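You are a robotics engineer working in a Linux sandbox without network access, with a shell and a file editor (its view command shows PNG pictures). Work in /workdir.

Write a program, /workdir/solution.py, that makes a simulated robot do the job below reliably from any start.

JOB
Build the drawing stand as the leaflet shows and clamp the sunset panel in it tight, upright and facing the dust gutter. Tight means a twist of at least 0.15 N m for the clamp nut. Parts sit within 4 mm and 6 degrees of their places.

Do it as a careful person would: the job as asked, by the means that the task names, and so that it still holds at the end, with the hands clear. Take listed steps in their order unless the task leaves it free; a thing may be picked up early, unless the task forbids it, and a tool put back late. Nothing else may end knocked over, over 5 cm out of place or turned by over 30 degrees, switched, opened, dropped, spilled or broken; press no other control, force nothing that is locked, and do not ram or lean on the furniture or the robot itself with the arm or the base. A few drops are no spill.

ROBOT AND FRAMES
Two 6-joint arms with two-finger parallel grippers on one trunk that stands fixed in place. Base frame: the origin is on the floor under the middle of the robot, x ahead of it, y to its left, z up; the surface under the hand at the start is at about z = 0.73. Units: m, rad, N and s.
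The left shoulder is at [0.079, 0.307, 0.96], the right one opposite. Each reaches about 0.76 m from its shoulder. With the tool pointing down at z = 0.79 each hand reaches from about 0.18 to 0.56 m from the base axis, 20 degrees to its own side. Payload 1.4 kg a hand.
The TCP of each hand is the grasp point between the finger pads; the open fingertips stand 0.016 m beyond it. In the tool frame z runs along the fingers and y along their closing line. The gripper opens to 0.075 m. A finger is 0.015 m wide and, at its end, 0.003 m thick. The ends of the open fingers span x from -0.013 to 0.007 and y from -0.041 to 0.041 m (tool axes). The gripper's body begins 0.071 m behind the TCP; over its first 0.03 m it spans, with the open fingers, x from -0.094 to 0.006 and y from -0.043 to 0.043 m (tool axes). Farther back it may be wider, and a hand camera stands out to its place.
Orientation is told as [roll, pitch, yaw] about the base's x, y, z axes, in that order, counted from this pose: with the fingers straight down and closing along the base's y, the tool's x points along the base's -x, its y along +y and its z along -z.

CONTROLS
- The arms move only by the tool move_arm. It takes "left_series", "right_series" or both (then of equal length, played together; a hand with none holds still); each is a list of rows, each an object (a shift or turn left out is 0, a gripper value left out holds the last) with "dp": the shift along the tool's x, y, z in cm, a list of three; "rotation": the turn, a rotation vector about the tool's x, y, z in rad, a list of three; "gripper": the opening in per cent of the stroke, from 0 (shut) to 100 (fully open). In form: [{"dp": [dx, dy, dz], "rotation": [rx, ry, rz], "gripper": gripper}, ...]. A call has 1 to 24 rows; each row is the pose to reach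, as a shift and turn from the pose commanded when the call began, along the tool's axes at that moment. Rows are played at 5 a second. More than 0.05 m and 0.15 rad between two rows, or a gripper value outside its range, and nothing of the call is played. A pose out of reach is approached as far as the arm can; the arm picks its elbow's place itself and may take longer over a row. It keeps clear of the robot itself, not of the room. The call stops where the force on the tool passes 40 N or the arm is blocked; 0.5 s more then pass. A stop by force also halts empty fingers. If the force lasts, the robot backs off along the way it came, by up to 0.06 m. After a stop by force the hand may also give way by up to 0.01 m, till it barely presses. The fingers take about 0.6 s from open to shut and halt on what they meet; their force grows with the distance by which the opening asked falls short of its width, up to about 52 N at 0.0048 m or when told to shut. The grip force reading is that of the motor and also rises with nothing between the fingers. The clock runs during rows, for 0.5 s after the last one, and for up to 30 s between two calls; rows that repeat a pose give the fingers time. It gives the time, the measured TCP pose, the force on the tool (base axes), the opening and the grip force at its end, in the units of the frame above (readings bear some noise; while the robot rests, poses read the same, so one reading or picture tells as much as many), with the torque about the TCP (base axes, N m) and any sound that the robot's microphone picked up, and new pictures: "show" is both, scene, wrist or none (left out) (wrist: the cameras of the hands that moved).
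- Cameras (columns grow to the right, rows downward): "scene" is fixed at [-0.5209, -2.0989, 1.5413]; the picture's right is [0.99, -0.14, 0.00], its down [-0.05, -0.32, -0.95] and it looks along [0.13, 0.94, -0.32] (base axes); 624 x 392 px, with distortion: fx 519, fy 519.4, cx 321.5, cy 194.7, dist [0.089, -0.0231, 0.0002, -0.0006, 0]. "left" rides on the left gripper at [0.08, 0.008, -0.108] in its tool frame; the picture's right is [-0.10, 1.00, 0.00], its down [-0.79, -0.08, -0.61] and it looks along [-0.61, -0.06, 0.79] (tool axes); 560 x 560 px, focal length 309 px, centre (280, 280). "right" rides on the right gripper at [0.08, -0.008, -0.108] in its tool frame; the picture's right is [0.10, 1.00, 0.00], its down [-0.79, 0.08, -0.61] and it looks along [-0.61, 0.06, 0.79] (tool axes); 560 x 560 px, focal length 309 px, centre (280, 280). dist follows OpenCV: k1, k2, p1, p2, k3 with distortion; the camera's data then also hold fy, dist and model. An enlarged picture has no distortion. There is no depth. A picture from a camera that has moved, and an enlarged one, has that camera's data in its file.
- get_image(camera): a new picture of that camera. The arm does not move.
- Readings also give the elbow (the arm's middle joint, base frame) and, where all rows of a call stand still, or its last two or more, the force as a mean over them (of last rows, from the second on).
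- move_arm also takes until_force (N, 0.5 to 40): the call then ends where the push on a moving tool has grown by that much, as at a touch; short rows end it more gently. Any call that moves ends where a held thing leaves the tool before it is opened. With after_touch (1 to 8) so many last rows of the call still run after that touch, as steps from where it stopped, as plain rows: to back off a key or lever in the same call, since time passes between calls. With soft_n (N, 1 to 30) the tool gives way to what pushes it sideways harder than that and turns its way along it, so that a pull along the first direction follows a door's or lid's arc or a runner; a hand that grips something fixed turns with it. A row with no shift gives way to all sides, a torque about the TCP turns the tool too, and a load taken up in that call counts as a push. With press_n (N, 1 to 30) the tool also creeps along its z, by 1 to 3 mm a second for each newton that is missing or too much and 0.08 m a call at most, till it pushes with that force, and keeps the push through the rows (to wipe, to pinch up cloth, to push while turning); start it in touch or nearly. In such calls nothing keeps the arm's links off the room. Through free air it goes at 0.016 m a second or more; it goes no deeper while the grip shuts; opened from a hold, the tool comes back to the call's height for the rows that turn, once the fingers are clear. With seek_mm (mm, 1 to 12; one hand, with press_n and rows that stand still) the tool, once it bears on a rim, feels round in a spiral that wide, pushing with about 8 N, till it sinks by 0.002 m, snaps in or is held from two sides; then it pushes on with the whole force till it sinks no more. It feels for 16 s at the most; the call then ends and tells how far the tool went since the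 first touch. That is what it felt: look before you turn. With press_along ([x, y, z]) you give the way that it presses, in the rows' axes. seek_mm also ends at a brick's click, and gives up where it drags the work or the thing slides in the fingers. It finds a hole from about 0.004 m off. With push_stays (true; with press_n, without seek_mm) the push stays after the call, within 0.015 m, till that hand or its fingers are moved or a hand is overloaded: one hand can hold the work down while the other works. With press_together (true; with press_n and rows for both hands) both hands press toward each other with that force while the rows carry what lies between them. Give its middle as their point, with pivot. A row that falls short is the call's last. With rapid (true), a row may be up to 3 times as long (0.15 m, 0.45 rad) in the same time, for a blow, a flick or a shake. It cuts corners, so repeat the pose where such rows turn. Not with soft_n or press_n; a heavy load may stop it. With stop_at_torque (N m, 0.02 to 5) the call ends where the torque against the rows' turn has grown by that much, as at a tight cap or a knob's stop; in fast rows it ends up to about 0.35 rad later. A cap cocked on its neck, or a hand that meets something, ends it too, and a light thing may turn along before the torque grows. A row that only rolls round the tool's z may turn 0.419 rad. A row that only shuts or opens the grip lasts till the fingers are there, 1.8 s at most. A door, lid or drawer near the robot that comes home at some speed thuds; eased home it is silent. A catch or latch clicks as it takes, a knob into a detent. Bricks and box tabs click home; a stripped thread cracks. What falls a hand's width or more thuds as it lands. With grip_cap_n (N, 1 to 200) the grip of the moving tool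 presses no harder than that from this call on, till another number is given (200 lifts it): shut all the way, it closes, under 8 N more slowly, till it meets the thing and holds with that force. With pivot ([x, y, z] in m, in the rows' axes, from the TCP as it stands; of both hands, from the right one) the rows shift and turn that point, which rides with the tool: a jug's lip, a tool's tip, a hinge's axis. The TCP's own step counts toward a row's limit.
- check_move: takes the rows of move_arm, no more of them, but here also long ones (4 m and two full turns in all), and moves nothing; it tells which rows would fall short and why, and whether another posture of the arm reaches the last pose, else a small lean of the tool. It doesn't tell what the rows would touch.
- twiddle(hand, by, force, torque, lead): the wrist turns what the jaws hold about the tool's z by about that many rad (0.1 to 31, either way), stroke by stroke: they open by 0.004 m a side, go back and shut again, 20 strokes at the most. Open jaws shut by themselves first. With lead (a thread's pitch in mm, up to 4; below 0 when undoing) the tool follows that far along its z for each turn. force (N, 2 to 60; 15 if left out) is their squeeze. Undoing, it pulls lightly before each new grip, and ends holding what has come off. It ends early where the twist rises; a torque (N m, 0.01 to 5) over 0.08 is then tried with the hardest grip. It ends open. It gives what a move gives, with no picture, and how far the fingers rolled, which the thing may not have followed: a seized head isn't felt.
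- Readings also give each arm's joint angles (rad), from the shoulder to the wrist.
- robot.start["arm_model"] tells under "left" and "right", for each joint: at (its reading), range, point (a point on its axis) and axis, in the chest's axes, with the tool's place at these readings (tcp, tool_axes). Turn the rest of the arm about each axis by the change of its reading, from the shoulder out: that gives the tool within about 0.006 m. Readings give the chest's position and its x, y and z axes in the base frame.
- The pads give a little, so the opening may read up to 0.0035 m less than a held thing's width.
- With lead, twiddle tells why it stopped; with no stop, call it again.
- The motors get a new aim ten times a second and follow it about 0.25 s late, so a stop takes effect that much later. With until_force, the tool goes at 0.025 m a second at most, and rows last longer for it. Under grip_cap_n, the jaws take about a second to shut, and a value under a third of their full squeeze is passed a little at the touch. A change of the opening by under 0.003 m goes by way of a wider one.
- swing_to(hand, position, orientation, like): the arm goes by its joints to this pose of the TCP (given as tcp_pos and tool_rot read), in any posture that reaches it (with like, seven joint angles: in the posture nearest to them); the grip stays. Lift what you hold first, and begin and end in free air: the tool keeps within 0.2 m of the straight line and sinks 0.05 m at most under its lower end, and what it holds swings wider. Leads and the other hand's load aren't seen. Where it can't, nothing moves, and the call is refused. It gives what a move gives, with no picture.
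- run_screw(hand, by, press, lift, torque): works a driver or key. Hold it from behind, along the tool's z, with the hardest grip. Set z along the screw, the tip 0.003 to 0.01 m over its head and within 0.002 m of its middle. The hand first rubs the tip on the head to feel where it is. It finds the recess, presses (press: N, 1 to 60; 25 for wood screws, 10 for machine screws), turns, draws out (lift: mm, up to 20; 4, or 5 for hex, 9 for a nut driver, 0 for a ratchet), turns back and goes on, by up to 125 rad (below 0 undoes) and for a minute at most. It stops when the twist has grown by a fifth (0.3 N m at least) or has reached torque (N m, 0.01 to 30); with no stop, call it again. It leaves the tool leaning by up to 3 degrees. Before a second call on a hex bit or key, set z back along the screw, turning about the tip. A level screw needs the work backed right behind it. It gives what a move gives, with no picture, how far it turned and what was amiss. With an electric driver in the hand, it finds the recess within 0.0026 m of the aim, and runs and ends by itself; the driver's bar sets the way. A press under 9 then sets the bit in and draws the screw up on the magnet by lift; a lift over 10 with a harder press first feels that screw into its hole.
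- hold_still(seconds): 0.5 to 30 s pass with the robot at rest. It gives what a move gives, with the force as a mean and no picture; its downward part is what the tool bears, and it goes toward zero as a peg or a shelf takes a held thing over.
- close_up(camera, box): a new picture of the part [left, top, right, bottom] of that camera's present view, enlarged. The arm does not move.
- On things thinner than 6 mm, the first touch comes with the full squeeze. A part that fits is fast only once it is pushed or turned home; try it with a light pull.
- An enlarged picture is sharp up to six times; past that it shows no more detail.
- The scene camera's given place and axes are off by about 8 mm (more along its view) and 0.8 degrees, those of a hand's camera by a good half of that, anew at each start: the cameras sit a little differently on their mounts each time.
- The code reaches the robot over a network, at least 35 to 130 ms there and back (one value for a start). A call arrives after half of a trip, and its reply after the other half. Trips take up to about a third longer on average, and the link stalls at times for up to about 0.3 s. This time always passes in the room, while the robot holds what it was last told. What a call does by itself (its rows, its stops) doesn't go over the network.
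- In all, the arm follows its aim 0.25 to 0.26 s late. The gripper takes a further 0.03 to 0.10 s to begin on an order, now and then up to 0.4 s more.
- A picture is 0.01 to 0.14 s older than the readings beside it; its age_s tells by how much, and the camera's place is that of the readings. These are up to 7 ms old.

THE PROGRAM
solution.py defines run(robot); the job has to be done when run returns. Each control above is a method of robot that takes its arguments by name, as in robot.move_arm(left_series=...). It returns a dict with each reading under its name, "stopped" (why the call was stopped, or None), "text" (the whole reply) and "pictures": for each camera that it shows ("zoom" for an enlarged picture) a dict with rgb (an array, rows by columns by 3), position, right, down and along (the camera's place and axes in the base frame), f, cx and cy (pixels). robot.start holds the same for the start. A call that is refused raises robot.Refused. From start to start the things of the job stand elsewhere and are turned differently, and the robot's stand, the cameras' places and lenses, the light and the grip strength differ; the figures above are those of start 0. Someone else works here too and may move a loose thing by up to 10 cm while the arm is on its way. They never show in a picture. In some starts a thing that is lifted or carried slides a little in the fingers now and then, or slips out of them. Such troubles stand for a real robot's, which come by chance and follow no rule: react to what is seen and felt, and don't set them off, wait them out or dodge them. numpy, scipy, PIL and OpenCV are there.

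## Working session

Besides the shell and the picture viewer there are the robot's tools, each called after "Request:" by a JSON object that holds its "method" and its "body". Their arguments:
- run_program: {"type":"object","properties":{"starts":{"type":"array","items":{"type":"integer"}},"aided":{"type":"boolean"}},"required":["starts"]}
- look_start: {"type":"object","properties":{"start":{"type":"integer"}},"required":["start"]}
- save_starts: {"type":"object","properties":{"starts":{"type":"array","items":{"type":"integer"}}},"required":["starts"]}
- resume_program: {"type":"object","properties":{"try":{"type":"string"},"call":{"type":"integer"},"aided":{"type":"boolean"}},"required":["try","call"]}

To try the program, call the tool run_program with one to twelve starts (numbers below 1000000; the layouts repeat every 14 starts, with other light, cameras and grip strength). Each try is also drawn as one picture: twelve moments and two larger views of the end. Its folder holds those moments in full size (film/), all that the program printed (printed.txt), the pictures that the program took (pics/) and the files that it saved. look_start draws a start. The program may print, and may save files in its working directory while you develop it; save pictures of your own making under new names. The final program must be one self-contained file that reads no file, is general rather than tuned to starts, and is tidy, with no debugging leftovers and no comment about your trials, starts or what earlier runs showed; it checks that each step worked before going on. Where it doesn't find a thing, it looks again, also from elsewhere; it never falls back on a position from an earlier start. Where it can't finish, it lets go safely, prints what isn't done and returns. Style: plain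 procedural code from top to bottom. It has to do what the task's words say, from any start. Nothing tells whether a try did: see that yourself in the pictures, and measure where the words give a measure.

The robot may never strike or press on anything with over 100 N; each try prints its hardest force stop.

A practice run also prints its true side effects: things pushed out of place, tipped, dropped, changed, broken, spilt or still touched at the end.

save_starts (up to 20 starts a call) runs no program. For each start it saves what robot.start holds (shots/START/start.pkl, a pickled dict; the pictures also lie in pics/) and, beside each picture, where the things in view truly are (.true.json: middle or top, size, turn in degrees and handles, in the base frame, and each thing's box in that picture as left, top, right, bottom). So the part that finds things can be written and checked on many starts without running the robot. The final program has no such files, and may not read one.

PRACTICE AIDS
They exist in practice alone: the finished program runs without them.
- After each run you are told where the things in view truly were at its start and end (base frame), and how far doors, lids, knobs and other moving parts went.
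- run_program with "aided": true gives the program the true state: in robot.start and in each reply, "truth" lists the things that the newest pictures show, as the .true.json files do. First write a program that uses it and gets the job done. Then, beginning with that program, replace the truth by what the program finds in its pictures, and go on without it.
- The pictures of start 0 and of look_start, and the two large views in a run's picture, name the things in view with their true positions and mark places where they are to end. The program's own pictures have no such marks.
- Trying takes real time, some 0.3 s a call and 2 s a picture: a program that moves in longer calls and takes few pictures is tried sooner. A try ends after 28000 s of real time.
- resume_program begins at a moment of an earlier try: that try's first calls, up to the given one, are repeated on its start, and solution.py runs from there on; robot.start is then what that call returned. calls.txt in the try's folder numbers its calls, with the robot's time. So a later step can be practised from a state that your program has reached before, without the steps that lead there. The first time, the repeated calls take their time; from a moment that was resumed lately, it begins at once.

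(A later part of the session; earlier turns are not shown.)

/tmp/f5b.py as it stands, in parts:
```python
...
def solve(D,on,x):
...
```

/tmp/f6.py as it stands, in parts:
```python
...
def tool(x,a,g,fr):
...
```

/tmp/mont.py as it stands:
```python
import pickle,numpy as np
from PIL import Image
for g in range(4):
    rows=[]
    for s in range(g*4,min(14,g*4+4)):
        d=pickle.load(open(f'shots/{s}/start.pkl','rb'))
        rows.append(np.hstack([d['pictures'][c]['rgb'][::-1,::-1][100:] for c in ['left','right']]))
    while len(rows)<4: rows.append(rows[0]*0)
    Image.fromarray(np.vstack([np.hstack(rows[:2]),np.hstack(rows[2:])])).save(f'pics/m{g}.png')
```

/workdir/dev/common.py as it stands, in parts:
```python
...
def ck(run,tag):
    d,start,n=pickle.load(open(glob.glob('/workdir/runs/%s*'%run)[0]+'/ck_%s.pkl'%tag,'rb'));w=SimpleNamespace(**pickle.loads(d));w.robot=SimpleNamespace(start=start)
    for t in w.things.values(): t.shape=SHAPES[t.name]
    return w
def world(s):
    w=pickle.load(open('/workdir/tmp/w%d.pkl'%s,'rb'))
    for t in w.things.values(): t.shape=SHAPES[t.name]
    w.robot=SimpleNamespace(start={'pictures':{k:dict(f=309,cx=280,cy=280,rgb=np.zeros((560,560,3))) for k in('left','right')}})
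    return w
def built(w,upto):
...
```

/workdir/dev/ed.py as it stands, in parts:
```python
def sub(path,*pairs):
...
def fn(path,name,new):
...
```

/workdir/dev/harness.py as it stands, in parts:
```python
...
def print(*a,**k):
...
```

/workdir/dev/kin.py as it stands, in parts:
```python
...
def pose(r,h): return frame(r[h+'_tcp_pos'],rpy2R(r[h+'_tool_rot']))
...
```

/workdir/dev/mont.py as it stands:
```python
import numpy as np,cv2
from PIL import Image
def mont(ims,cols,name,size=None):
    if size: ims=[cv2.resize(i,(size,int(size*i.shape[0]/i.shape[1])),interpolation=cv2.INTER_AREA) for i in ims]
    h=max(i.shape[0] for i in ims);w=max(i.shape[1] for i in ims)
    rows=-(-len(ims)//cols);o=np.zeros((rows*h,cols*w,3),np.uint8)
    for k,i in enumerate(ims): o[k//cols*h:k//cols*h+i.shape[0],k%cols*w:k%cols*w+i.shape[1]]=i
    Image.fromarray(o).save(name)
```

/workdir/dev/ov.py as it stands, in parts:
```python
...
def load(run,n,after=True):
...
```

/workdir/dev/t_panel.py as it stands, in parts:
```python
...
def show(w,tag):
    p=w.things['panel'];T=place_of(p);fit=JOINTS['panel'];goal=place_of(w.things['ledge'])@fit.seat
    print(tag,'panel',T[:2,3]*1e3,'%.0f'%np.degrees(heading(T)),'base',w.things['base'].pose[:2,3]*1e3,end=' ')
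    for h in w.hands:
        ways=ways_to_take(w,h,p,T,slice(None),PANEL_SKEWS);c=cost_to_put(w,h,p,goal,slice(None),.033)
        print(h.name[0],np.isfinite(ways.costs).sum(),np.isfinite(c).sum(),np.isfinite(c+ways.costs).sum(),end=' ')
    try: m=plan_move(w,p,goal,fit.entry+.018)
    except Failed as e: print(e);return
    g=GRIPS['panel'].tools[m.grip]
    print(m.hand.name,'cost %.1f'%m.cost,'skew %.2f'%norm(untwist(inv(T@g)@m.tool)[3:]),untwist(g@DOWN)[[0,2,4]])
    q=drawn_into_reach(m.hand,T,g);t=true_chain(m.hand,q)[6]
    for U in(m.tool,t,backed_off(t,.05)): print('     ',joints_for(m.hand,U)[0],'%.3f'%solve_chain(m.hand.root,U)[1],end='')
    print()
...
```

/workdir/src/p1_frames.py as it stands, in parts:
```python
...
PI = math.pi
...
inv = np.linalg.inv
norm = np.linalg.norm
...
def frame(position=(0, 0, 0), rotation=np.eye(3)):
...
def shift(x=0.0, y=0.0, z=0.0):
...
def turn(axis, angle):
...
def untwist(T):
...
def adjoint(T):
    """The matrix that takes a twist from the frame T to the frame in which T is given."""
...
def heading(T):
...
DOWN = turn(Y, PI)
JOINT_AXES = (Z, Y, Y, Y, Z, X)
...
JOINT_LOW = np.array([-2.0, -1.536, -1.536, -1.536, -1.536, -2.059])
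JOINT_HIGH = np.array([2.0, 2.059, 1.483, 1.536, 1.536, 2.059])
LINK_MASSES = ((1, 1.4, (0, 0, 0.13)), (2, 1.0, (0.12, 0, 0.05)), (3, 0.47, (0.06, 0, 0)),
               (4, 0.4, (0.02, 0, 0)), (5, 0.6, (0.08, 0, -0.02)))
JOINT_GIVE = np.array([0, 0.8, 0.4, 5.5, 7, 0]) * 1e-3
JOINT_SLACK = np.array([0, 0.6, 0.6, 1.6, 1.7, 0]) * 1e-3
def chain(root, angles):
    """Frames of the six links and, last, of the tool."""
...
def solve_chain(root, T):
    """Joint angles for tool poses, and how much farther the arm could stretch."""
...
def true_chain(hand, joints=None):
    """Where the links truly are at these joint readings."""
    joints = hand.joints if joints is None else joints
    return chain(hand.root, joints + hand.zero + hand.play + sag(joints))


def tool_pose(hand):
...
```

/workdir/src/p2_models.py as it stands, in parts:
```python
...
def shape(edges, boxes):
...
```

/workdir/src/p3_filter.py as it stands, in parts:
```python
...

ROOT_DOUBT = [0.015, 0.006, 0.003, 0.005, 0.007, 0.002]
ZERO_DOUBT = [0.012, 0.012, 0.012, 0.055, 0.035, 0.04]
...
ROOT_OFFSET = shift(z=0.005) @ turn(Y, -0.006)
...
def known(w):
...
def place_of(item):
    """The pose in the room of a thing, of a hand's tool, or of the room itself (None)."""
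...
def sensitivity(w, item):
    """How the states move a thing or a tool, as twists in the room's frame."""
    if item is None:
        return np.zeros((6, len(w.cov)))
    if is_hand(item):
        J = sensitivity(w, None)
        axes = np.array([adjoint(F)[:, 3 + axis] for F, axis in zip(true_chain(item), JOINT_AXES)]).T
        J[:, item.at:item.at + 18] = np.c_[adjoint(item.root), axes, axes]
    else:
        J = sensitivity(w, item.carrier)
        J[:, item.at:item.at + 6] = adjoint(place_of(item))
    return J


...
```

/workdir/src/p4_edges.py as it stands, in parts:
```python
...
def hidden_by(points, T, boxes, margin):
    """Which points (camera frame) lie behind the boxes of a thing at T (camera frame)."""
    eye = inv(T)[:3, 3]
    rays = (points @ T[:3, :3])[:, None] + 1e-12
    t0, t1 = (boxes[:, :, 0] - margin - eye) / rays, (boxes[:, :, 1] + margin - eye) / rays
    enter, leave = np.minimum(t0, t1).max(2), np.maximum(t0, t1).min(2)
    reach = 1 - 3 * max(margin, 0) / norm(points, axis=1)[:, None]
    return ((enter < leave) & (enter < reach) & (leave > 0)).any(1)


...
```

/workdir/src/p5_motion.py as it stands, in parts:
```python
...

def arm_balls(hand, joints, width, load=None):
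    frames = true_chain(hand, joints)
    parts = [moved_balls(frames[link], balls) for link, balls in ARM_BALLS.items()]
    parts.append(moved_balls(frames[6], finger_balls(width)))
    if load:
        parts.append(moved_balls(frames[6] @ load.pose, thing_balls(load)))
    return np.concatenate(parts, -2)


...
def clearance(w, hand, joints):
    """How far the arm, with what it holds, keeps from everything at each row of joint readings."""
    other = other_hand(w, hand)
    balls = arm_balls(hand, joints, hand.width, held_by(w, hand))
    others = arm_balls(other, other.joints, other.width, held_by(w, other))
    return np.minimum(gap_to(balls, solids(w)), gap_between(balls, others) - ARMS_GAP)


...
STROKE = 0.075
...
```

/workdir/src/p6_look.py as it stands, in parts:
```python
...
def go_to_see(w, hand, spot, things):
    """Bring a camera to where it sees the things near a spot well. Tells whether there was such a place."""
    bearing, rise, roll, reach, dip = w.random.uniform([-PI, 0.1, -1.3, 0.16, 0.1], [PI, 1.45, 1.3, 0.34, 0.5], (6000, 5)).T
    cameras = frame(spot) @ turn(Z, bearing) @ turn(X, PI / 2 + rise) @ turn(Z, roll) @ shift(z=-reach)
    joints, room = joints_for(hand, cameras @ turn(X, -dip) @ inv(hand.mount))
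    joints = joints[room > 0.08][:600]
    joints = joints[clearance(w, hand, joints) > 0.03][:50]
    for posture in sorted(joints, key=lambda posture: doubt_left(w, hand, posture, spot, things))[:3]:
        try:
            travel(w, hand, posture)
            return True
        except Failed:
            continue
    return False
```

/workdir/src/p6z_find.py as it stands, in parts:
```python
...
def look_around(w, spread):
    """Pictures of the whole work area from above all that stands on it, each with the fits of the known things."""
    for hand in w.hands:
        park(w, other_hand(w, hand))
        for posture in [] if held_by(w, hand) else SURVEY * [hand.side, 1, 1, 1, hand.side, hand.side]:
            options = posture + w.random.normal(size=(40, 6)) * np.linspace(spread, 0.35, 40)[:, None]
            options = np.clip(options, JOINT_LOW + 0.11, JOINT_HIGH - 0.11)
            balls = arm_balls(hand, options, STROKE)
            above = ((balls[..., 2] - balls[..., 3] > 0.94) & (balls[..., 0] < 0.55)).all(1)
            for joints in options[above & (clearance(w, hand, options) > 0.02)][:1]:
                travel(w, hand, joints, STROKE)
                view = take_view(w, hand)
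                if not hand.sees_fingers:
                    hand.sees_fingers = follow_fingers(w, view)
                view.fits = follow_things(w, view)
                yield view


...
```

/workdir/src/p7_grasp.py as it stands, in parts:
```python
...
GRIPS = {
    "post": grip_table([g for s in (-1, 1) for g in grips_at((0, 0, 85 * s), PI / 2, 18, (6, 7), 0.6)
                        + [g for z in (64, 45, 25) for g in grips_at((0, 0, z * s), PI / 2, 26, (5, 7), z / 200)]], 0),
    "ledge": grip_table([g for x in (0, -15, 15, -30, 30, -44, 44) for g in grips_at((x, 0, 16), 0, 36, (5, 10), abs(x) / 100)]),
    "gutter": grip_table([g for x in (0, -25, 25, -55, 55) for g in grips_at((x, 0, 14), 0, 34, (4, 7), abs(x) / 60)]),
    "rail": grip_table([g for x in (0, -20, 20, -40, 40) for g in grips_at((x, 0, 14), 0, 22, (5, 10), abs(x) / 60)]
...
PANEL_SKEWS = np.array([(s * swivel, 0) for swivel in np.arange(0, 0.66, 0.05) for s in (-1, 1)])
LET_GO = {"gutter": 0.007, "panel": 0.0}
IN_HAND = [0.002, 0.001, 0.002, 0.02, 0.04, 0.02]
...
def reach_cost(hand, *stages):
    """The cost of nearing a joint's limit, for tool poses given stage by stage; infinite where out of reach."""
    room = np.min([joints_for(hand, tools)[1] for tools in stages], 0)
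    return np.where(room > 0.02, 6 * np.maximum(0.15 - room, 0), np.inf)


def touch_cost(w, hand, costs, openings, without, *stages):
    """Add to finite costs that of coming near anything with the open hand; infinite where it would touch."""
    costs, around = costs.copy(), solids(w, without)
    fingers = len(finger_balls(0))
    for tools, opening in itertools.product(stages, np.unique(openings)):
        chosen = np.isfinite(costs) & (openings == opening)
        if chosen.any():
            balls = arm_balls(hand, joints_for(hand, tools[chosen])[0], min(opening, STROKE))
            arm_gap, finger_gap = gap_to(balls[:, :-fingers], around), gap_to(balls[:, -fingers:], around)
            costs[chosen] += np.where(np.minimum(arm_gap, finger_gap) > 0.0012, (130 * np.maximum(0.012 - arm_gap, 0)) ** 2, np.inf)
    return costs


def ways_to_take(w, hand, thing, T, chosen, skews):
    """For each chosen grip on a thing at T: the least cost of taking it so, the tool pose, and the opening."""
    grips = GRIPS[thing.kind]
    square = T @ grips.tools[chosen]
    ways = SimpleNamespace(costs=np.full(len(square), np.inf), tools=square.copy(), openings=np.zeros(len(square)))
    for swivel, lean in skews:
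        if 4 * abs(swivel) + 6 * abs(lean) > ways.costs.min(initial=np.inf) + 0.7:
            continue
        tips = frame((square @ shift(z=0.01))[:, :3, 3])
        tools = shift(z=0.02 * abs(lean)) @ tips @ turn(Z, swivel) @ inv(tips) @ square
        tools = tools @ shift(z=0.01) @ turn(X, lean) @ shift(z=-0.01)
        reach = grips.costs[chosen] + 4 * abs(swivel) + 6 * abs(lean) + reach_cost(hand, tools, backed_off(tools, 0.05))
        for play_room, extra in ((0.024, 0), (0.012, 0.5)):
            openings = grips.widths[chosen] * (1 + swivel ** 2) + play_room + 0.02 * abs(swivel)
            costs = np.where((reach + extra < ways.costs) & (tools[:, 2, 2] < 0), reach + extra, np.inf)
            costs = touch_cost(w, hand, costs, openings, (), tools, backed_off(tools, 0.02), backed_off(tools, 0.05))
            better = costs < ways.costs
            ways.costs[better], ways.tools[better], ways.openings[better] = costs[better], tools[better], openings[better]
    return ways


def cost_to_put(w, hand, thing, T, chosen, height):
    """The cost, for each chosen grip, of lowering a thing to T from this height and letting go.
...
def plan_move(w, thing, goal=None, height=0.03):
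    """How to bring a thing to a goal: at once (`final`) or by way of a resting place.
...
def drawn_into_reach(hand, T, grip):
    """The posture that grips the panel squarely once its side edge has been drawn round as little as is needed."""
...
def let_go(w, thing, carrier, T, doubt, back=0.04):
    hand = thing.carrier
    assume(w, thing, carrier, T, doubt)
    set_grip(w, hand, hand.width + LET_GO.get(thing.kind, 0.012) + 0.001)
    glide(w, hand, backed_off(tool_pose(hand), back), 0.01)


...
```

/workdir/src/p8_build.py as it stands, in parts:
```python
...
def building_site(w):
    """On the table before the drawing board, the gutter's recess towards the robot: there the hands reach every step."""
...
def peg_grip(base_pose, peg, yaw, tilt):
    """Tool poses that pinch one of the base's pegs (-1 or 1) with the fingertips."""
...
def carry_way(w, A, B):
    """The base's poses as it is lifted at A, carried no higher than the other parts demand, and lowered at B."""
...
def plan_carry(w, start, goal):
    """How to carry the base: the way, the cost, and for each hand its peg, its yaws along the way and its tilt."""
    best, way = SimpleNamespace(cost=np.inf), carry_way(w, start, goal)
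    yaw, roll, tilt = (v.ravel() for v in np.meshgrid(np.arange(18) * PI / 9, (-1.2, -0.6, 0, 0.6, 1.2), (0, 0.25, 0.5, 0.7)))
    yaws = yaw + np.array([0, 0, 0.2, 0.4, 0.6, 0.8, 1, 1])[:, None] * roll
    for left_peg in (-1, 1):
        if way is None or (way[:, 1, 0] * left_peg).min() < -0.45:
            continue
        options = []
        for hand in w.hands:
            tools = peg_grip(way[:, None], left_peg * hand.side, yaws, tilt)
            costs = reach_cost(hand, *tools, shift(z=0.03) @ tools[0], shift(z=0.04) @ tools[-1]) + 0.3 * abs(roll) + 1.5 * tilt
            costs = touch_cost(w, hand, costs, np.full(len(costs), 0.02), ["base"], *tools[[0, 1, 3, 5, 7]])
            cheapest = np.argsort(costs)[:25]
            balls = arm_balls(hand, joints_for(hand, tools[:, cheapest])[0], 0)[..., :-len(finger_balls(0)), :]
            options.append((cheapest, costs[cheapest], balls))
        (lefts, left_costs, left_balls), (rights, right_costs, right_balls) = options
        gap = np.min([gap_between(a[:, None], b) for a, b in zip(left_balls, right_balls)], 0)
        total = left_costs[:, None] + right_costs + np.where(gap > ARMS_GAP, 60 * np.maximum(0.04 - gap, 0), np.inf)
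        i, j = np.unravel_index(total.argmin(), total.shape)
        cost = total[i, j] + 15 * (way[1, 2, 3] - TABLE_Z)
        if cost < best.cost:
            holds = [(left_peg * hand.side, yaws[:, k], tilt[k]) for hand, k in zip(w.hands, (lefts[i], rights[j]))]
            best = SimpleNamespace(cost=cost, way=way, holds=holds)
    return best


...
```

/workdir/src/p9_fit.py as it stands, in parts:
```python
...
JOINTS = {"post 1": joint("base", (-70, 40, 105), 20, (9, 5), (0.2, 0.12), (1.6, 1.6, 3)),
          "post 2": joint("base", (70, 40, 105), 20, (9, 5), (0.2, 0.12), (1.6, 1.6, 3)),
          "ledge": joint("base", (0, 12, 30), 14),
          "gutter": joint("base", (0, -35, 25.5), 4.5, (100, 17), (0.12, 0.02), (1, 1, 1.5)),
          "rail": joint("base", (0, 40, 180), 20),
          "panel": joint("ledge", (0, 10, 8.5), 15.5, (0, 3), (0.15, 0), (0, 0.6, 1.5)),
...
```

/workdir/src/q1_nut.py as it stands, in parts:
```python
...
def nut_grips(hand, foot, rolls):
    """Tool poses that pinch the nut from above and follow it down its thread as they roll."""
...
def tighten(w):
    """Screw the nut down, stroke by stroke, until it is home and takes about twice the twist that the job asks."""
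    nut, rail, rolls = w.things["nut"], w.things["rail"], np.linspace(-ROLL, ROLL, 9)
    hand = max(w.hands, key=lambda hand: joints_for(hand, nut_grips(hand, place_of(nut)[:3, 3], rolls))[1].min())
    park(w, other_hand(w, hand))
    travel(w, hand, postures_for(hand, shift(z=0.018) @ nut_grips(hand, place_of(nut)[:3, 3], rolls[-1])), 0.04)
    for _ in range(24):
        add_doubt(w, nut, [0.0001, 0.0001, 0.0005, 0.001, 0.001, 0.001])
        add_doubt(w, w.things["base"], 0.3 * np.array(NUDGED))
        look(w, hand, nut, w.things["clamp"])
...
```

```bash
cd /workdir/dev; cp -r ../src ../tmp/src_0600; python -c "import numpy;print(numpy.__version__)"; cat > x.py <<'E'
from ed import *
fn('p1','sag','''
def joint_effects(frames):
    """How each joint (column) shifts and turns the tool."""
    axes = np.stack([F[..., :3, axis] for F, axis in zip(frames, JOINT_AXES)], -1)
    levers = np.stack([(frames[6] - F)[..., :3, 3] for F in frames[:6]], -1)
    return np.concatenate([np.cross(axes, levers, axis=-2), axes], -2)


# The arms are trimmed so that, in one posture, errors of the joints' zeros turn the tool but do not shift it.
TRIM = -joint_effects(chain(np.eye(4), solve_chain(np.eye(4), shift(0.34, 0, 0.01) @ DOWN)[0]))[:3]


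def zero_effects(frames):
    """How far the joints truly turn for an error of each joint's zero (column), with the trim."""
    J = joint_effects(frames)
    transposed = np.swapaxes(J, -1, -2)
    return np.eye(6) + np.linalg.solve(transposed @ J + 1e-4 * np.eye(6), transposed[..., :3]) @ TRIM


def sag(frames):
    """How far the arm's weight bends each joint beyond its reading."""
    torque = np.zeros(frames[6].shape[:-2] + (6,))
    for link, mass, middle in LINK_MASSES:
        at = frames[link][..., :3, :3] @ middle + frames[link][..., :3, 3]
        for j in range(link + 1):
            arm, axis = at - frames[j][..., :3, 3], frames[j][..., :3, JOINT_AXES[j]]
            torque[..., j] += 9.81 * mass * (axis[..., 1] * arm[..., 0] - axis[..., 0] * arm[..., 1])
    return torque * JOINT_GIVE + np.tanh(torque / 0.05) * JOINT_SLACK


def true_angles(hand, joints):
    frames = chain(np.eye(4), joints)
    return joints + zero_effects(frames) @ hand.zero + hand.play + sag(frames)
''')
sub('p1','''    joints = hand.joints if joints is None else joints
    return chain(hand.root, joints + hand.zero + hand.play + sag(joints))''','''    return chain(hand.root, true_angles(hand, hand.joints if joints is None else joints))''')
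fn('p1','joints_for','''
def reach(hand, T):
    """For tool poses: the true joint angles, roughly the readings that go with them, and the room left to the nearest limit."""
    angles, slack = solve_chain(hand.root, T)
    joints, read_slack = solve_chain(frame(TRIM @ hand.zero) @ hand.root, T)
    joints = joints - hand.zero
    rooms = [np.minimum(q - JOINT_LOW, JOINT_HIGH - q).min(-1) + beyond for q, beyond in ((joints, 0), (angles, 0.02))]
    return angles, joints, np.min([*rooms, 10 * slack - 0.01, 14 * read_slack - 4 * slack - 0.01], 0)


def joints_for(hand, T):
    """Joint readings at which the tool truly is at T, and the room left to the nearest limit."""
    angles, joints, room = reach(hand, T)
    for _ in range(5):
        joints = joints + 0.75 * np.clip(angles - true_angles(hand, joints), -0.08, 0.08)
    return joints, room
''')
sub('p3','ROOT_DOUBT = [0.015, 0.006, 0.003, 0.005, 0.007, 0.002]','ROOT_DOUBT = [0.002, 0.002, 0.002, 0.005, 0.007, 0.002]',
'np.c_[adjoint(item.root), axes, axes]','np.c_[adjoint(item.root), axes @ zero_effects(chain(np.eye(4), item.joints)), axes]')
sub('p5','''def arm_balls(hand, joints, width, load=None):
    frames = true_chain(hand, joints)''','''def arm_balls(hand, angles, width, load=None):
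    frames = chain(hand.root, angles)''',
'arm_balls(hand, joints, hand.width, held','arm_balls(hand, true_angles(hand, joints), hand.width, held','arm_balls(other, other.joints,','arm_balls(other, true_angles(other, other.joints),')
sub('p6_','''    joints, room = joints_for(hand, cameras @ turn(X, -dip) @ inv(hand.mount))
    joints = joints[room > 0.08][:600]''','''    tools = cameras @ turn(X, -dip) @ inv(hand.mount)
    joints = joints_for(hand, tools[reach(hand, tools)[2] > 0.08][:600])[0]''','bearing, rise, roll, reach, dip','side, rise, roll, distance, dip','turn(Z, bearing)','turn(Z, side)','shift(z=-reach)','shift(z=-distance)')
sub('p6z','arm_balls(hand, options, STROKE)','arm_balls(hand, true_angles(hand, options), STROKE)')
sub('p7','joints_for(hand, tools)[1] for','reach(hand, tools)[2] for','joints_for(hand, tools[chosen])[0]','reach(hand, tools[chosen])[0]','reach = grips','effort = grips','(reach + extra < ways.costs)','(effort + extra < ways.costs)','reach + extra, np','effort + extra, np')
sub('p8','joints_for(hand, tools[:, cheapest])[0]','reach(hand, tools[:, cheapest])[0]')
sub('q1','joints_for(hand, nut_grips(hand, place_of(nut)[:3, 3], rolls))[1]','reach(hand, nut_grips(hand, place_of(nut)[:3, 3], rolls))[2]')
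sub('p4','reach = 1 - 3','end = 1 - 3','(enter < reach)','(enter < end)')
sub('dev/common.py','''w.robot=SimpleNamespace(start=start)
''','''w.robot=SimpleNamespace(start=start)
    if run<'042': old(w)
''','''def world(s):
    w=pickle.load(open('/workdir/tmp/w%d.pkl'%s,'rb'))''','''def old(w):
    d=np.mean([TRIM@h.zero-(h.root-h.shoulder@ROOT_OFFSET)[:3,3] for h in w.hands],0)*[1,1,0]
    for h in w.hands: h.root=frame(d-TRIM@h.zero)@h.root
    for t in known(w):
        if t.carrier is None: t.pose=frame(d)@t.pose
def world(s):
    w=pickle.load(open('/workdir/tmp/w%d.pkl'%s,'rb'));old(w)''')
E
python x.py; cat > x.py <<'E'
from common import *
np.set_printoptions(precision=3)
w=world(2);h=w.hands[1]
for z4 in (.09,.03,-.03,-.09):
    h.zero[3]=z4;q=np.array([[-.1,1.3,j3,.8,.9,1] for j3 in (0,-.5,-.7,-.8,-.9,-1,-1.1,-1.2)]);T=chain(h.root,q)[6];j,r=joints_for(h,T)
    print(z4,j[:,2],r,norm((true_chain(h,j)[6]-T)[:,:3,3],axis=1)*1e3)
t0=time.time()
for _ in range(200): tool_pose(h)
print((time.time()-t0)*5,'ms')
E
OMP_NUM_THREADS=1 python x.py
```

```text
2.3.5
0.09 [ 0.106 -0.334 -0.498 -0.576 -0.651 -0.723 -0.79  -0.853] [0.654 0.429 0.244 0.171 0.109 0.06  0.024 0.001] [0.007 0.011 0.012 0.013 0.013 0.032 0.089 0.281]
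0.03 [ 0.026 -0.442 -0.62  -0.705 -0.787 -0.865 -0.937 -1.003] [0.652 0.429 0.244 0.171 0.109 0.06  0.024 0.001] [0.005 0.007 0.008 0.009 0.009 0.009 0.01  0.034]
-0.03 [-0.063 -0.58  -0.795 -0.909 -1.033 -1.185 -1.267 -1.262] [ 0.65   0.328  0.155  0.088  0.033 -0.01  -0.039 -0.056] [0.003 0.005 0.006 0.006 0.012 0.041 0.069 1.829]
-0.09 [-0.167 -0.818 -1.24  -1.275 -1.275 -1.275 -1.275 -1.275] [ 0.584  0.128 -0.044 -0.11  -0.163 -0.203 -0.23  -0.243] [ 0.007  0.447 59.961 14.118 17.827 20.693 22.467 23.08 ]
0.24251580238342285 ms
```

```bash
cd /workdir/dev; cat > x.py <<'E'
from ed import *
sub('p1','14 * read_slack - 4 * slack','18 * read_slack - 8 * slack')
sub('p7','LET_GO = {"gutter": 0.007, "panel": 0.0}','LET_GO = {"gutter": 0.007, "panel": -0.0025}','hand.width + LET_GO.get(thing.kind, 0.012) + 0.001','hand.width + max(LET_GO.get(thing.kind, 0.012), 0) + 0.001')
E
python x.py; cat > t_panel.py <<'E'
from common import *
def show(w,tag):
    p=w.things['panel'];T=place_of(p);fit=JOINTS['panel'];goal=place_of(w.things['ledge'])@fit.seat
    print(tag,end=' ')
    for h in w.hands:
        ways=ways_to_take(w,h,p,T,slice(None),PANEL_SKEWS);c=cost_to_put(w,h,p,goal,slice(None),.033)
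        print(h.name[0],np.isfinite(ways.costs).sum(),np.isfinite(c).sum(),np.isfinite(c+ways.costs).sum(),end=' ')
    try:
        m=plan_move(w,p,goal,fit.entry+.018);g=GRIPS['panel'].tools[m.grip]
        q=drawn_into_reach(m.hand,T,g);t=true_chain(m.hand,q)[6]
    except Failed as e: print(e);return
    print(m.hand.name[0],'cost %.1f'%m.cost,'skew %.2f'%norm(untwist(inv(T@g)@m.tool)[3:]),'draw %.2f'%norm(untwist(inv(T@g)@t)[3:]),untwist(g@DOWN)[[2,4]],reach(m.hand,np.array([m.tool,t,shift(z=.035)@t]))[2])
if __name__=='__main__':
    show(ck('031_start16',485),16);show(ck('031_start22',438),22);show(ck('031_start17',407),17)
    for s in map(int,sys.argv[1:]):
        for z in (-.06,0,.08):
            w=built(world(s),'panel')
            for h in w.hands: h.zero[3]=z
            show(w,'%d %+.2f'%(s,z))
E
OMP_NUM_THREADS=1 python t_panel.py 0 5 6 8 11 13
```

```text
16 l 30 10 2 r 161 55 47 l cost 1.0 skew 0.15 draw 0.06 [ 0.07 -1.31] [0.19 0.12 0.12]
22 l 30 11 2 r 46 43 1 l cost 1.5 skew 0.30 draw 0.15 [ 0.07 -1.31] [0.15 0.12 0.12]
17 l 28 11 3 r 60 45 6 l cost 1.6 skew 0.30 draw 0.12 [ 0.07 -1.31] [0.17 0.06 0.06]
0 -0.06 l 0 11 0 r 40 58 2 r cost 3.8 skew 0.55 draw 0.39 [ 0.06 -0.  ] [0.16 0.3  0.3 ]
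0 +0.00 l 10 11 1 r 94 58 36 r cost 2.4 skew 0.50 draw 0.33 [0.09 1.05] [0.08 0.12 0.13]
0 +0.08 l 14 9 1 r 106 57 39 r cost 2.3 skew 0.50 draw 0.33 [0.06 0.96] [0.12 0.16 0.17]
5 -0.06 l 6 11 0 r 221 57 46 r cost 2.2 skew 0.55 draw 0.36 [0.06 0.96] [0.17 0.2  0.21]
5 +0.00 l 20 11 3 r 289 56 46 r cost 2.0 skew 0.50 draw 0.27 [0.06 0.7 ] [0.21 0.15 0.12]
5 +0.08 l 20 9 3 r 281 56 46 r cost 1.9 skew 0.45 draw 0.30 [0.06 0.96] [0.19 0.23 0.23]
6 -0.06 l 15 11 1 r 287 58 52 r cost 1.6 skew 0.40 draw 0.18 [0.06 0.52] [0.22 0.14 0.1 ]
6 +0.00 l 20 11 3 r 223 58 52 r cost 1.2 skew 0.30 draw 0.12 [0.06 0.52] [0.25 0.15 0.1 ]
6 +0.08 l 20 9 3 r 222 58 52 r cost 1.2 skew 0.30 draw 0.12 [0.06 0.52] [0.25 0.15 0.1 ]
8 -0.06 l 28 11 3 r 42 58 2 r cost 2.1 skew 0.40 draw 0.21 [ 0.06 -0.  ] [0.15 0.07 0.06]
8 +0.00 l 28 11 3 r 61 58 9 l cost 1.6 skew 0.30 draw 0.12 [ 0.07 -1.31] [0.19 0.06 0.05]
8 +0.08 l 28 9 3 r 75 57 20 l cost 1.6 skew 0.30 draw 0.12 [ 0.07 -1.31] [0.19 0.06 0.06]
11 -0.06 l 22 6 3 r 146 58 51 r cost 1.8 skew 0.45 draw 0.27 [0.06 0.96] [0.17 0.1  0.11]
11 +0.00 l 28 6 3 r 171 58 52 r cost 1.6 skew 0.40 draw 0.21 [0.06 0.61] [0.21 0.18 0.15]
11 +0.08 l 28 6 3 r 175 58 52 r cost 1.6 skew 0.35 draw 0.21 [0.06 0.87] [0.18 0.16 0.15]
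13 -0.06 l 21 11 3 r 36 56 0 l cost 3.6 skew 0.60 draw 0.24 [ 0.07 -1.31] [0.16 0.1  0.12]
13 +0.00 l 28 11 3 r 59 56 6 r cost 2.6 skew 0.45 draw 0.30 [0.06 0.96] [0.02 0.15 0.15]
13 +0.08 l 28 9 3 r 72 56 16 r cost 2.4 skew 0.40 draw 0.27 [0.07 1.05] [0.02 0.09 0.09]
```

```bash
cd /workdir/runs; for r in 031_start17 031_start15 031_start22; do grep -o "[! ]gutter [0-9,/]*" $r/dev.txt | head -70 | sed 's/gutter //' | tr -d '\n'; echo; done; cat 031*/dev.txt 032*/dev.txt | grep " mv" | sed 's/.* g[0-9]* *//' | sed 's/[0-9.]\+/N/g' | sort | uniq -c | sort -rn | cut -c1-250 | head -20
```

```text
 0   73,68/11/64 84,67/4/53 75,52/1/66 68,41/2/70!50,51/10/132!39,42/8/69 60,49/4/56!54,34/1/51 60,64/2/74!37,42/0/40!31,38/0/32!27,32/0/33!28,34/0/32!34,34/1/32!40,54/1/32!28,34/0/32  56,59/5/39!54,50/4/92!31,32/0/38 64,63/1/68   93,85/3/30!47,47/4/74!46,49/3/144 69,56/2/101   74,70/2/55 93,79/6/132!25,35/2/52!52,60/0/135    74,70/1/117 82,70/0/119 88,83/7/67 93,80/3/73 92,80/1/70 90,85/2/99 83,80/4/98 74,74/4/106 93,89/1/98 92,73/3/90 85,81/0/92 71,64/3/104 92,90/1/67 87,61/4/64 92,83/5/79 91,81/7/95 83,63/2/36 86,70/0/36 91,87/0/35 100,87/0/33 93,87/0/33 100,85/0/33 90,70/2/100 81,40/1/54 84,73/1/75 86,48/1/96 80,48/0/78 78,52/1/37 66,27/1/33 100,90/2/26 65,37/1/102
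 0  66,50/2/60 94,71/5/76!46,39/2/26 81,59/7/99 70,60/5/144 63,68/2/144 69,67/4/66 88,76/4/144 79,69/1/144 65,42/1/131 63,69/0/144 92,74/3/41!53,53/0/62 92,83/3/75 77,65/1/144 72,65/1/144 60,63/0/144 79,67/3/44 71,59/1/144 79,70/1/144 72,62/1/144 75,61/1/144 73,70/1/144 76,69/1/144 76,66/1/144 80,76/1/144 75,63/1/144 71,64/0/144 77,69/0/144 78,70/0/144 72,64/0/144 76,69/0/144 72,71/0/144 77,68/0/144 77,69/0/144 76,64/0/144 71,65/0/144 65,60/1/43 73,66/0/41 94,72/8/86 58,57/1/75 85,70/3/117 74,61/2/144 78,63/2/114 77,73/1/144 64,59/2/50 73,63/0/41 77,68/0/49 77,61/0/103 81,55/0/65 78,58/0/65 75,63/0/104 80,61/0/108 90,69/5/64 57,59/0/40 87,80/2/119 78,65/2/144 83,78/1/36 66,71/1/50 92,74/1/38!44,49/0/69 84,69/2/118 76,65/2/138 83,74/0/48!51,51/1/49  76,66/1/55 69,56/2/62
 0  71,64/14/100 62,50/1/54 78,64/2/95 71,36/3/39 84,40/4/96!79,22/22/96 81,54/9/100 78,68/5/88 73,70/2/100!83,21/12/85 68,64/4/25!41,22/0/34 97,84/3/46!88,33/23/79 79,48/8/100 87,44/3/32 81,77/1/100 61,56/1/62 83,73/3/54!50,51/8/53!76,55/18/72 89,57/3/49!48,43/0/56 90,64/1/51!53,44/0/41 75,61/14/94 84,69/11/94 87,69/7/126 60,52/0/28 70,75/4/31 68,72/0/29 88,72/0/27 74,63/0/27 74,54/0/27 65,54/0/26 72,63/0/25 76,70/1/25  81,79/2/77 94,85/5/90 83,79/1/73 91,88/2/67 79,77/1/67 83,76/6/84 80,77/1/67 89,84/1/86 83,80/0/67 84,78/0/86 79,75/0/67 87,81/0/85 83,81/2/66 93,88/4/75 89,87/1/77 95,93/2/94 97,88/1/37 94,77/0/37 97,88/0/37 97,81/4/40 94,73/4/74 66,58/2/100 97,85/5/71 91,66/1/96 89,68/0/49 80,70/0/100 87,63/3/66 97,85/5/70 95,73/6/63 84,57/1/46
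   2705 
    356 stops so far: N, the hardest at N N
      3 stopped in row N (right hand): the held thing left the tool; the commanded pose is now the measured one stopped in row N (right hand): the held thing left the tool; the commanded pose is now the measured one
      2 stopped in row N (right hand): the force on the tool passed its limit at N N (the readings are from after the stop); the commanded pose is now the measured one stops so far: N, the hardest at N N | stopped in row N (right hand): the force on 
      1 stopped in row N (right hand): the held thing left the tool; the commanded pose is now the measured one heard: thud | stopped in row N (right hand): the held thing left the tool; the commanded pose is now the measured one
      1 right hand out of reach, approached as far as the arm can: row N (row N: the arm can't take that pose from this posture; short by N m and N rad)
```

```bash
cd /workdir/runs; for r in 031_start17 031_start16 031_start22; do grep -E "TAKE|lowered|stuck|home|released|PRINT" $r/dev.txt | python3 -c "
import sys,re,numpy as np
np.set_printoptions(precision=1,suppress=True)
for l in sys.stdin:
    p=l.split()
    if p[1] in('TAKE','PRINT'): print('\n',l.strip()[:28],end=' ')
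    else:
        a=np.array(re.findall(r'\[([^\]]*)\]',l)[-1].split(),float).reshape(-1,3).mean(0);print(p[1][0]+str(a).replace('  ',' '),end='')
"; done
```

```text
 26 TAKE nut right [-0.  0. 1 
 58 TAKE post 1 right [    0. l[ 1.6 5.5 20.1]s[ 0.7 -2.6 20.6]l[-0.2 -0.1 14.6]h[ 0.8 -0.5 0.6]r[ 0.9 -0.4 0.7]
 114 TAKE post 2 right [    0 l[ 1.1 3.1 15.7]h[ 0.3 -0.3 0.7]r[0.4 0.1 0.6]
 146 TAKE ledge left [ -31.   l[ 0.5 0.2 10. ]h[-0.2 -0.2 0.4]r[-0.4 -0.2 0.2]
 270 TAKE gutter left [  -5.1 l[-1.2 -3.9 2.4]s[-1.1 -5.1 3. ]l[-2.1 0.5 0.1]h[-2.1 -0.2 -1.6]r[-2.5 -1.4 -1.5]
 308 TAKE rail right [   4.2  
 344 PRINT Trouble: the pictu 
 377 TAKE rail right [   0.5  l[ 0.6 -0.1 14.4]h[-0.4 0.3 0.3]r[ 0.3 -0.1 0.1]
 407 TAKE panel left [  -90.6 l[-1.6 4.5 8.8]s[-4. -3.6 11.8]l[-1.2 1.6 8.4]h[-1.6 0.5 -1.6]r[-1.1 2.3 1.8]
 465 TAKE clamp left [   3.   
 481 TAKE clamp right [   1.  l[ 0.5 1.9 23.9]s[ 1.8 -2.4 24.7]l[-0.9 -1.5 19.1]h[ 0.3 0.2 -0.1]r[ 0.2 0.2 -0.1]
 562 TAKE nut right [  -0.3   l[-0.8 -0.4 4.6]h[ 0. -0.2 0.5]r[ 0. -0.3 0.2]
 26 TAKE nut right [    0.    
 77 TAKE post 1 right [    0. l[-0.6 9.1 20.2]s[ 0.6 -2. 21.1]l[-2.5 2. 15.8]h[-0.6 0.  1.9]r[-0.5 -0.5 1.5]
 134 TAKE post 2 right [    0 
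 146 PRINT Trouble: the post  
 173 TAKE post 2 right [    0 l[-1.4 6.5 20.2]s[ 0.4 -2.8 21.1]l[-3.1 6.4 20.1]s[-1.1 -1.5 20.9]l[-0.4 6.3 20.1]s[ 1.8 -4.2 19.8]l[-3.3 4.1 19.6]s[-1.6 -3.5 20.6]l[ 0.8 4.3 19.5]s[ 2.8 -4.7 19.8]l[-2.6 3.9 19. ]s[-1.6 -2.3 20.8]
 308 PRINT Trouble: the post  
 342 TAKE post 2 right [    0 l[-1.7 1.2 13.7]h[ 0.6 -0.3 1. ]r[ 0.2 -0.4 1.4]
 375 TAKE ledge left [ -31.   l[ 0.7 -0.2 9.1]h[-0.2 0.1 0.2]r[-0.2 -0.1 0.2]
 424 TAKE gutter left [   5.1 l[-0.2 -0.3 1.5]h[-0.1 -0. -0.6]r[-0.2 -0.4 -1. ]
 454 TAKE rail right [  -1.6  l[ 1.4 -1.2 14.7]h[ 0.6 -1.2 0.3]r[-0.2 -1.5 0.3]
 485 TAKE panel right [  86.9 
 496 PRINT Trouble: the right 
 497 PRINT Trouble: the right 
 60 PRINT Trouble: the hands  
 88 TAKE post 1 right [    0. l[-0.5 2.6 20.2]s[ 1. -3.8 20.9]l[-3.1 3.4 20.2]s[-0.7 -2.6 19.9]
 156 PRINT Trouble: a pose is 
 190 TAKE post 1 left [    0. l[-0.8 2.2 14.8]h[-1.4 -0.8 -0.1]r[-1.4 -0.5 -0.6]
 224 TAKE post 2 left [    0. l[-4.1 9.2 19.5]s[-3.4 1.3 20.9]l[-3.7 1.7 20. ]s[-3.7 2.4 20.4]l[-2.5 -4.9 12.2]s[-0.1 0.8 11.3]h[-0.5 0.5 0.4]r[ 0.1 -0.6 1.4]
 315 TAKE ledge left [ -31.   l[ 0.1 0.3 10.2]h[-0.2 0.6 0.1]r[-0.3 0.5 0.1]
 362 TAKE gutter left [  -5.1 l[-0.8 -1.2 0.2]h[-1.3 0.4 -0.9]r[ 1.8 0.5 -0.4]
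 405 TAKE rail right [   1.   l[ 1.2 0. 15. ]h[-0.9 -0.8 0.9]r[-0.2 -0.4 0.7]
 438 PRINT Trouble: no hand c 
 465 PRINT Trouble: no hand c 
 491 PRINT Trouble: no hand c 
 517 PRINT Trouble: no hand c 
 543 PRINT Trouble: no hand c 
 569 PRINT Trouble: no hand c 
 595 PRINT Trouble: no hand c 
 621 PRINT Trouble: no hand c 
 623 PRINT Not done: the pane 
```

```bash
cd /workdir/dev; cat > x.py <<'E'
from common import *
w=ck('032_start11',80);b=w.things['base'];print(b.pose[:3,3],np.degrees(heading(b.pose)),building_site(w)[:3,3])
for t in known(w): print(t.name,middle(t),round(np.degrees(heading(place_of(t)))),end='; ')
way=carry_way(w,b.pose,building_site(w));print(way is None)
yaw, tilt = (v.ravel() for v in np.meshgrid(np.arange(18) * PI / 9,(0, 0.25, 0.5, 0.7)))
for hand in w.hands:
    tools=peg_grip(way[:,None],-hand.side,yaw,tilt)
    for k in (0,1,7):
        c=reach_cost(hand,tools[k]);print(hand.name,k,np.isfinite(c).sum(),np.isfinite(touch_cost(w,hand,c,np.full(len(c),.02),['base'],tools[k])).sum())
print(plan_carry(w,b.pose,building_site(w)).cost)
E
OMP_NUM_THREADS=1 python x.py; grep -v " mv\|LOOK\|CHECKP\|slide" ../runs/032_start11/dev.txt | cut -c1-150| head -40 | tail -28
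```

```text
[ 0.26 -0.14  0.73] -97.10952110623491 [ 0.32 -0.1   0.73]
base [ 0.26 -0.14  0.75] -97; post 1 [ 0.47 -0.28  0.75] -179; post 2 [ 0.42 -0.28  0.75] 0; ledge [0.34 0.26 0.75] 0; gutter [0.56 0.25 0.75] 106; rail [ 0.53 -0.28  0.76] -90; panel [ 0.61 -0.22  0.83] -89; clamp [0.33 0.16 0.74] 40; nut [ 0.52 -0.5   0.74] -133; block [ 0.61 -0.22  0.75] 91; board [ 0.63 -0.02  0.73] -89; False
left 0 44 19
left 1 44 24
left 7 44 34
right 0 41 10
right 1 43 17
right 7 45 37
2.0338455934082385
26 STEP ['post 1']
26 CARRY [420.8  38.7 739.7] [ 304. -100.  730.] cost 2.9
42 carried [   1.4    0.4    5.8   56.1    1.6 -112.8]
42 STEP ['post 1']
42 CARRY [ 304.3 -101.4  735.8] [ 304.7 -100.   730. ] cost 0.4
52 PRINT Trouble: the base is not where it was
52    at run > next_move > next_move > place_base > carry_base > carry_base
80 FIND base least 0.30 1.86 (array([ 248.5, -132.2,  730.9]), -97)
80 STEP ['post 1']
80 PRINT Trouble: the hands cannot bring the base to the building site
80    at run > next_move > next_move > place_base > plan_base_move
106 FIND nut least 0.74 None (array([ 504.4, -493.1,  729.5]), -133)
106 FIND nut least 0.74 None (array([ 504.4, -493.1,  729.5]), -133)
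106 STEP ['post 1']
106 PRINT Trouble: the hands cannot bring the base to the building site
106    at run > next_move > next_move > place_base > plan_base_move
132 STEP ['post 1']
132 PRINT Trouble: the hands cannot bring the base to the building site
132    at run > next_move > next_move > place_base > plan_base_move
158 FIND nut least 0.39 0.80 (array([ 505.9, -491.1,  731.7]), -78)
158 FIND nut least 0.90 None (array([ 505.9, -491.1,  731.7]), -78)
158 STEP ['post 1']
158 PRINT Trouble: the hands cannot bring the base to the building site
158    at run > next_move > next_move > place_base > plan_base_move
184 FIND nut least 0.57 0.76 (array([ 503.6, -493.2,  729.4]), -153)
184 FIND nut least 0.86 0.91 (array([ 503.3, -493. ,  729. ]), -20)
184 STEP ['post 1']
184 PRINT Trouble: the hands cannot bring the base to the building site
```

```bash
cd /workdir/runs; grep -h -B2 -A3 "left the tool\|slipped out" 031*/dev.txt 032*/dev.txt | grep -v "LOOK\|   at" | sed 's/F\[.*\] w/w/' | cut -c1-120
```

```text
68  mv r11 p[ 472.2 -291.1  759.1] w50.0 g0   
69  mv r1 p[ 472.5 -291.3  759.2] w25.1 g60   
70  mv r6 p[ 474.2 -306.8  802.1] w0.0 g42  stopped in row 6 (right hand): the held thing left the tool; the commanded p
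70 PRINT Trouble: the post 1 slipped out of the fingers
71  mv r14 p[ 280.4 -379.3 1069.4] w0.0 g43   
72  mv r1 p[ 279.5 -379.5 1069.6] w74.8 g0   
--
189  mv r1 p[ 487.8 -133.2  756.7] w17.0 g60   
190  mv r6 p[ 485.6 -134.   803.6] w0.0 g46   
190 PRINT Trouble: the post 1 slipped out of the fingers
191  mv r12 p[ 485.1 -134.2  804.2] w0.0 g45  stopped in row 1 (right hand): the held thing left the tool; the commanded
191 PRINT Trouble: the right arm did not get there (stopped in row 1 (right hand): the held thing left the tool; the com
192  mv r12 p[ 279.7 -379.8 1071.4] w0.0 g46   
193  mv r1 p[ 278.  -379.4 1070.3] w75.0 g0   
--
144 in hand [-0.5 -0.2  4.  -1.9  1.2  0.9]
145  mv r24 p[ 427.2 -151.  1137. ] w17.1 g57   
146  mv r11 p[ 382.1 -143.6 1065. ] w0.0 g43  stopped in row 8 (right hand): the held thing left the tool; the commanded
146 PRINT Trouble: the post 2 slipped out of the fingers
147  mv r9 p[ 279.6 -379.9 1070.3] w0.0 g43   
148  mv r1 p[ 279.2 -378.9 1070.2] w74.7 g0   
--
51  mv r11 p[ 467.1 -150.3  752.5] w45.1 g0   
52  mv r1 p[ 466.3 -150.8  752.7] w17.0 g53   
53  mv r6 p[ 463.2 -136.2  796.9] w0.0 g40  stopped in row 6 (right hand): the held thing left the tool; the commanded p
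53 PRINT Trouble: the post 1 slipped out of the fingers
54  mv r19 p[ 278.2 -380.1 1070.5] w0.0 g40   
55  mv r1 p[ 277.6 -378.7 1070.3] w75.1 g0   
```

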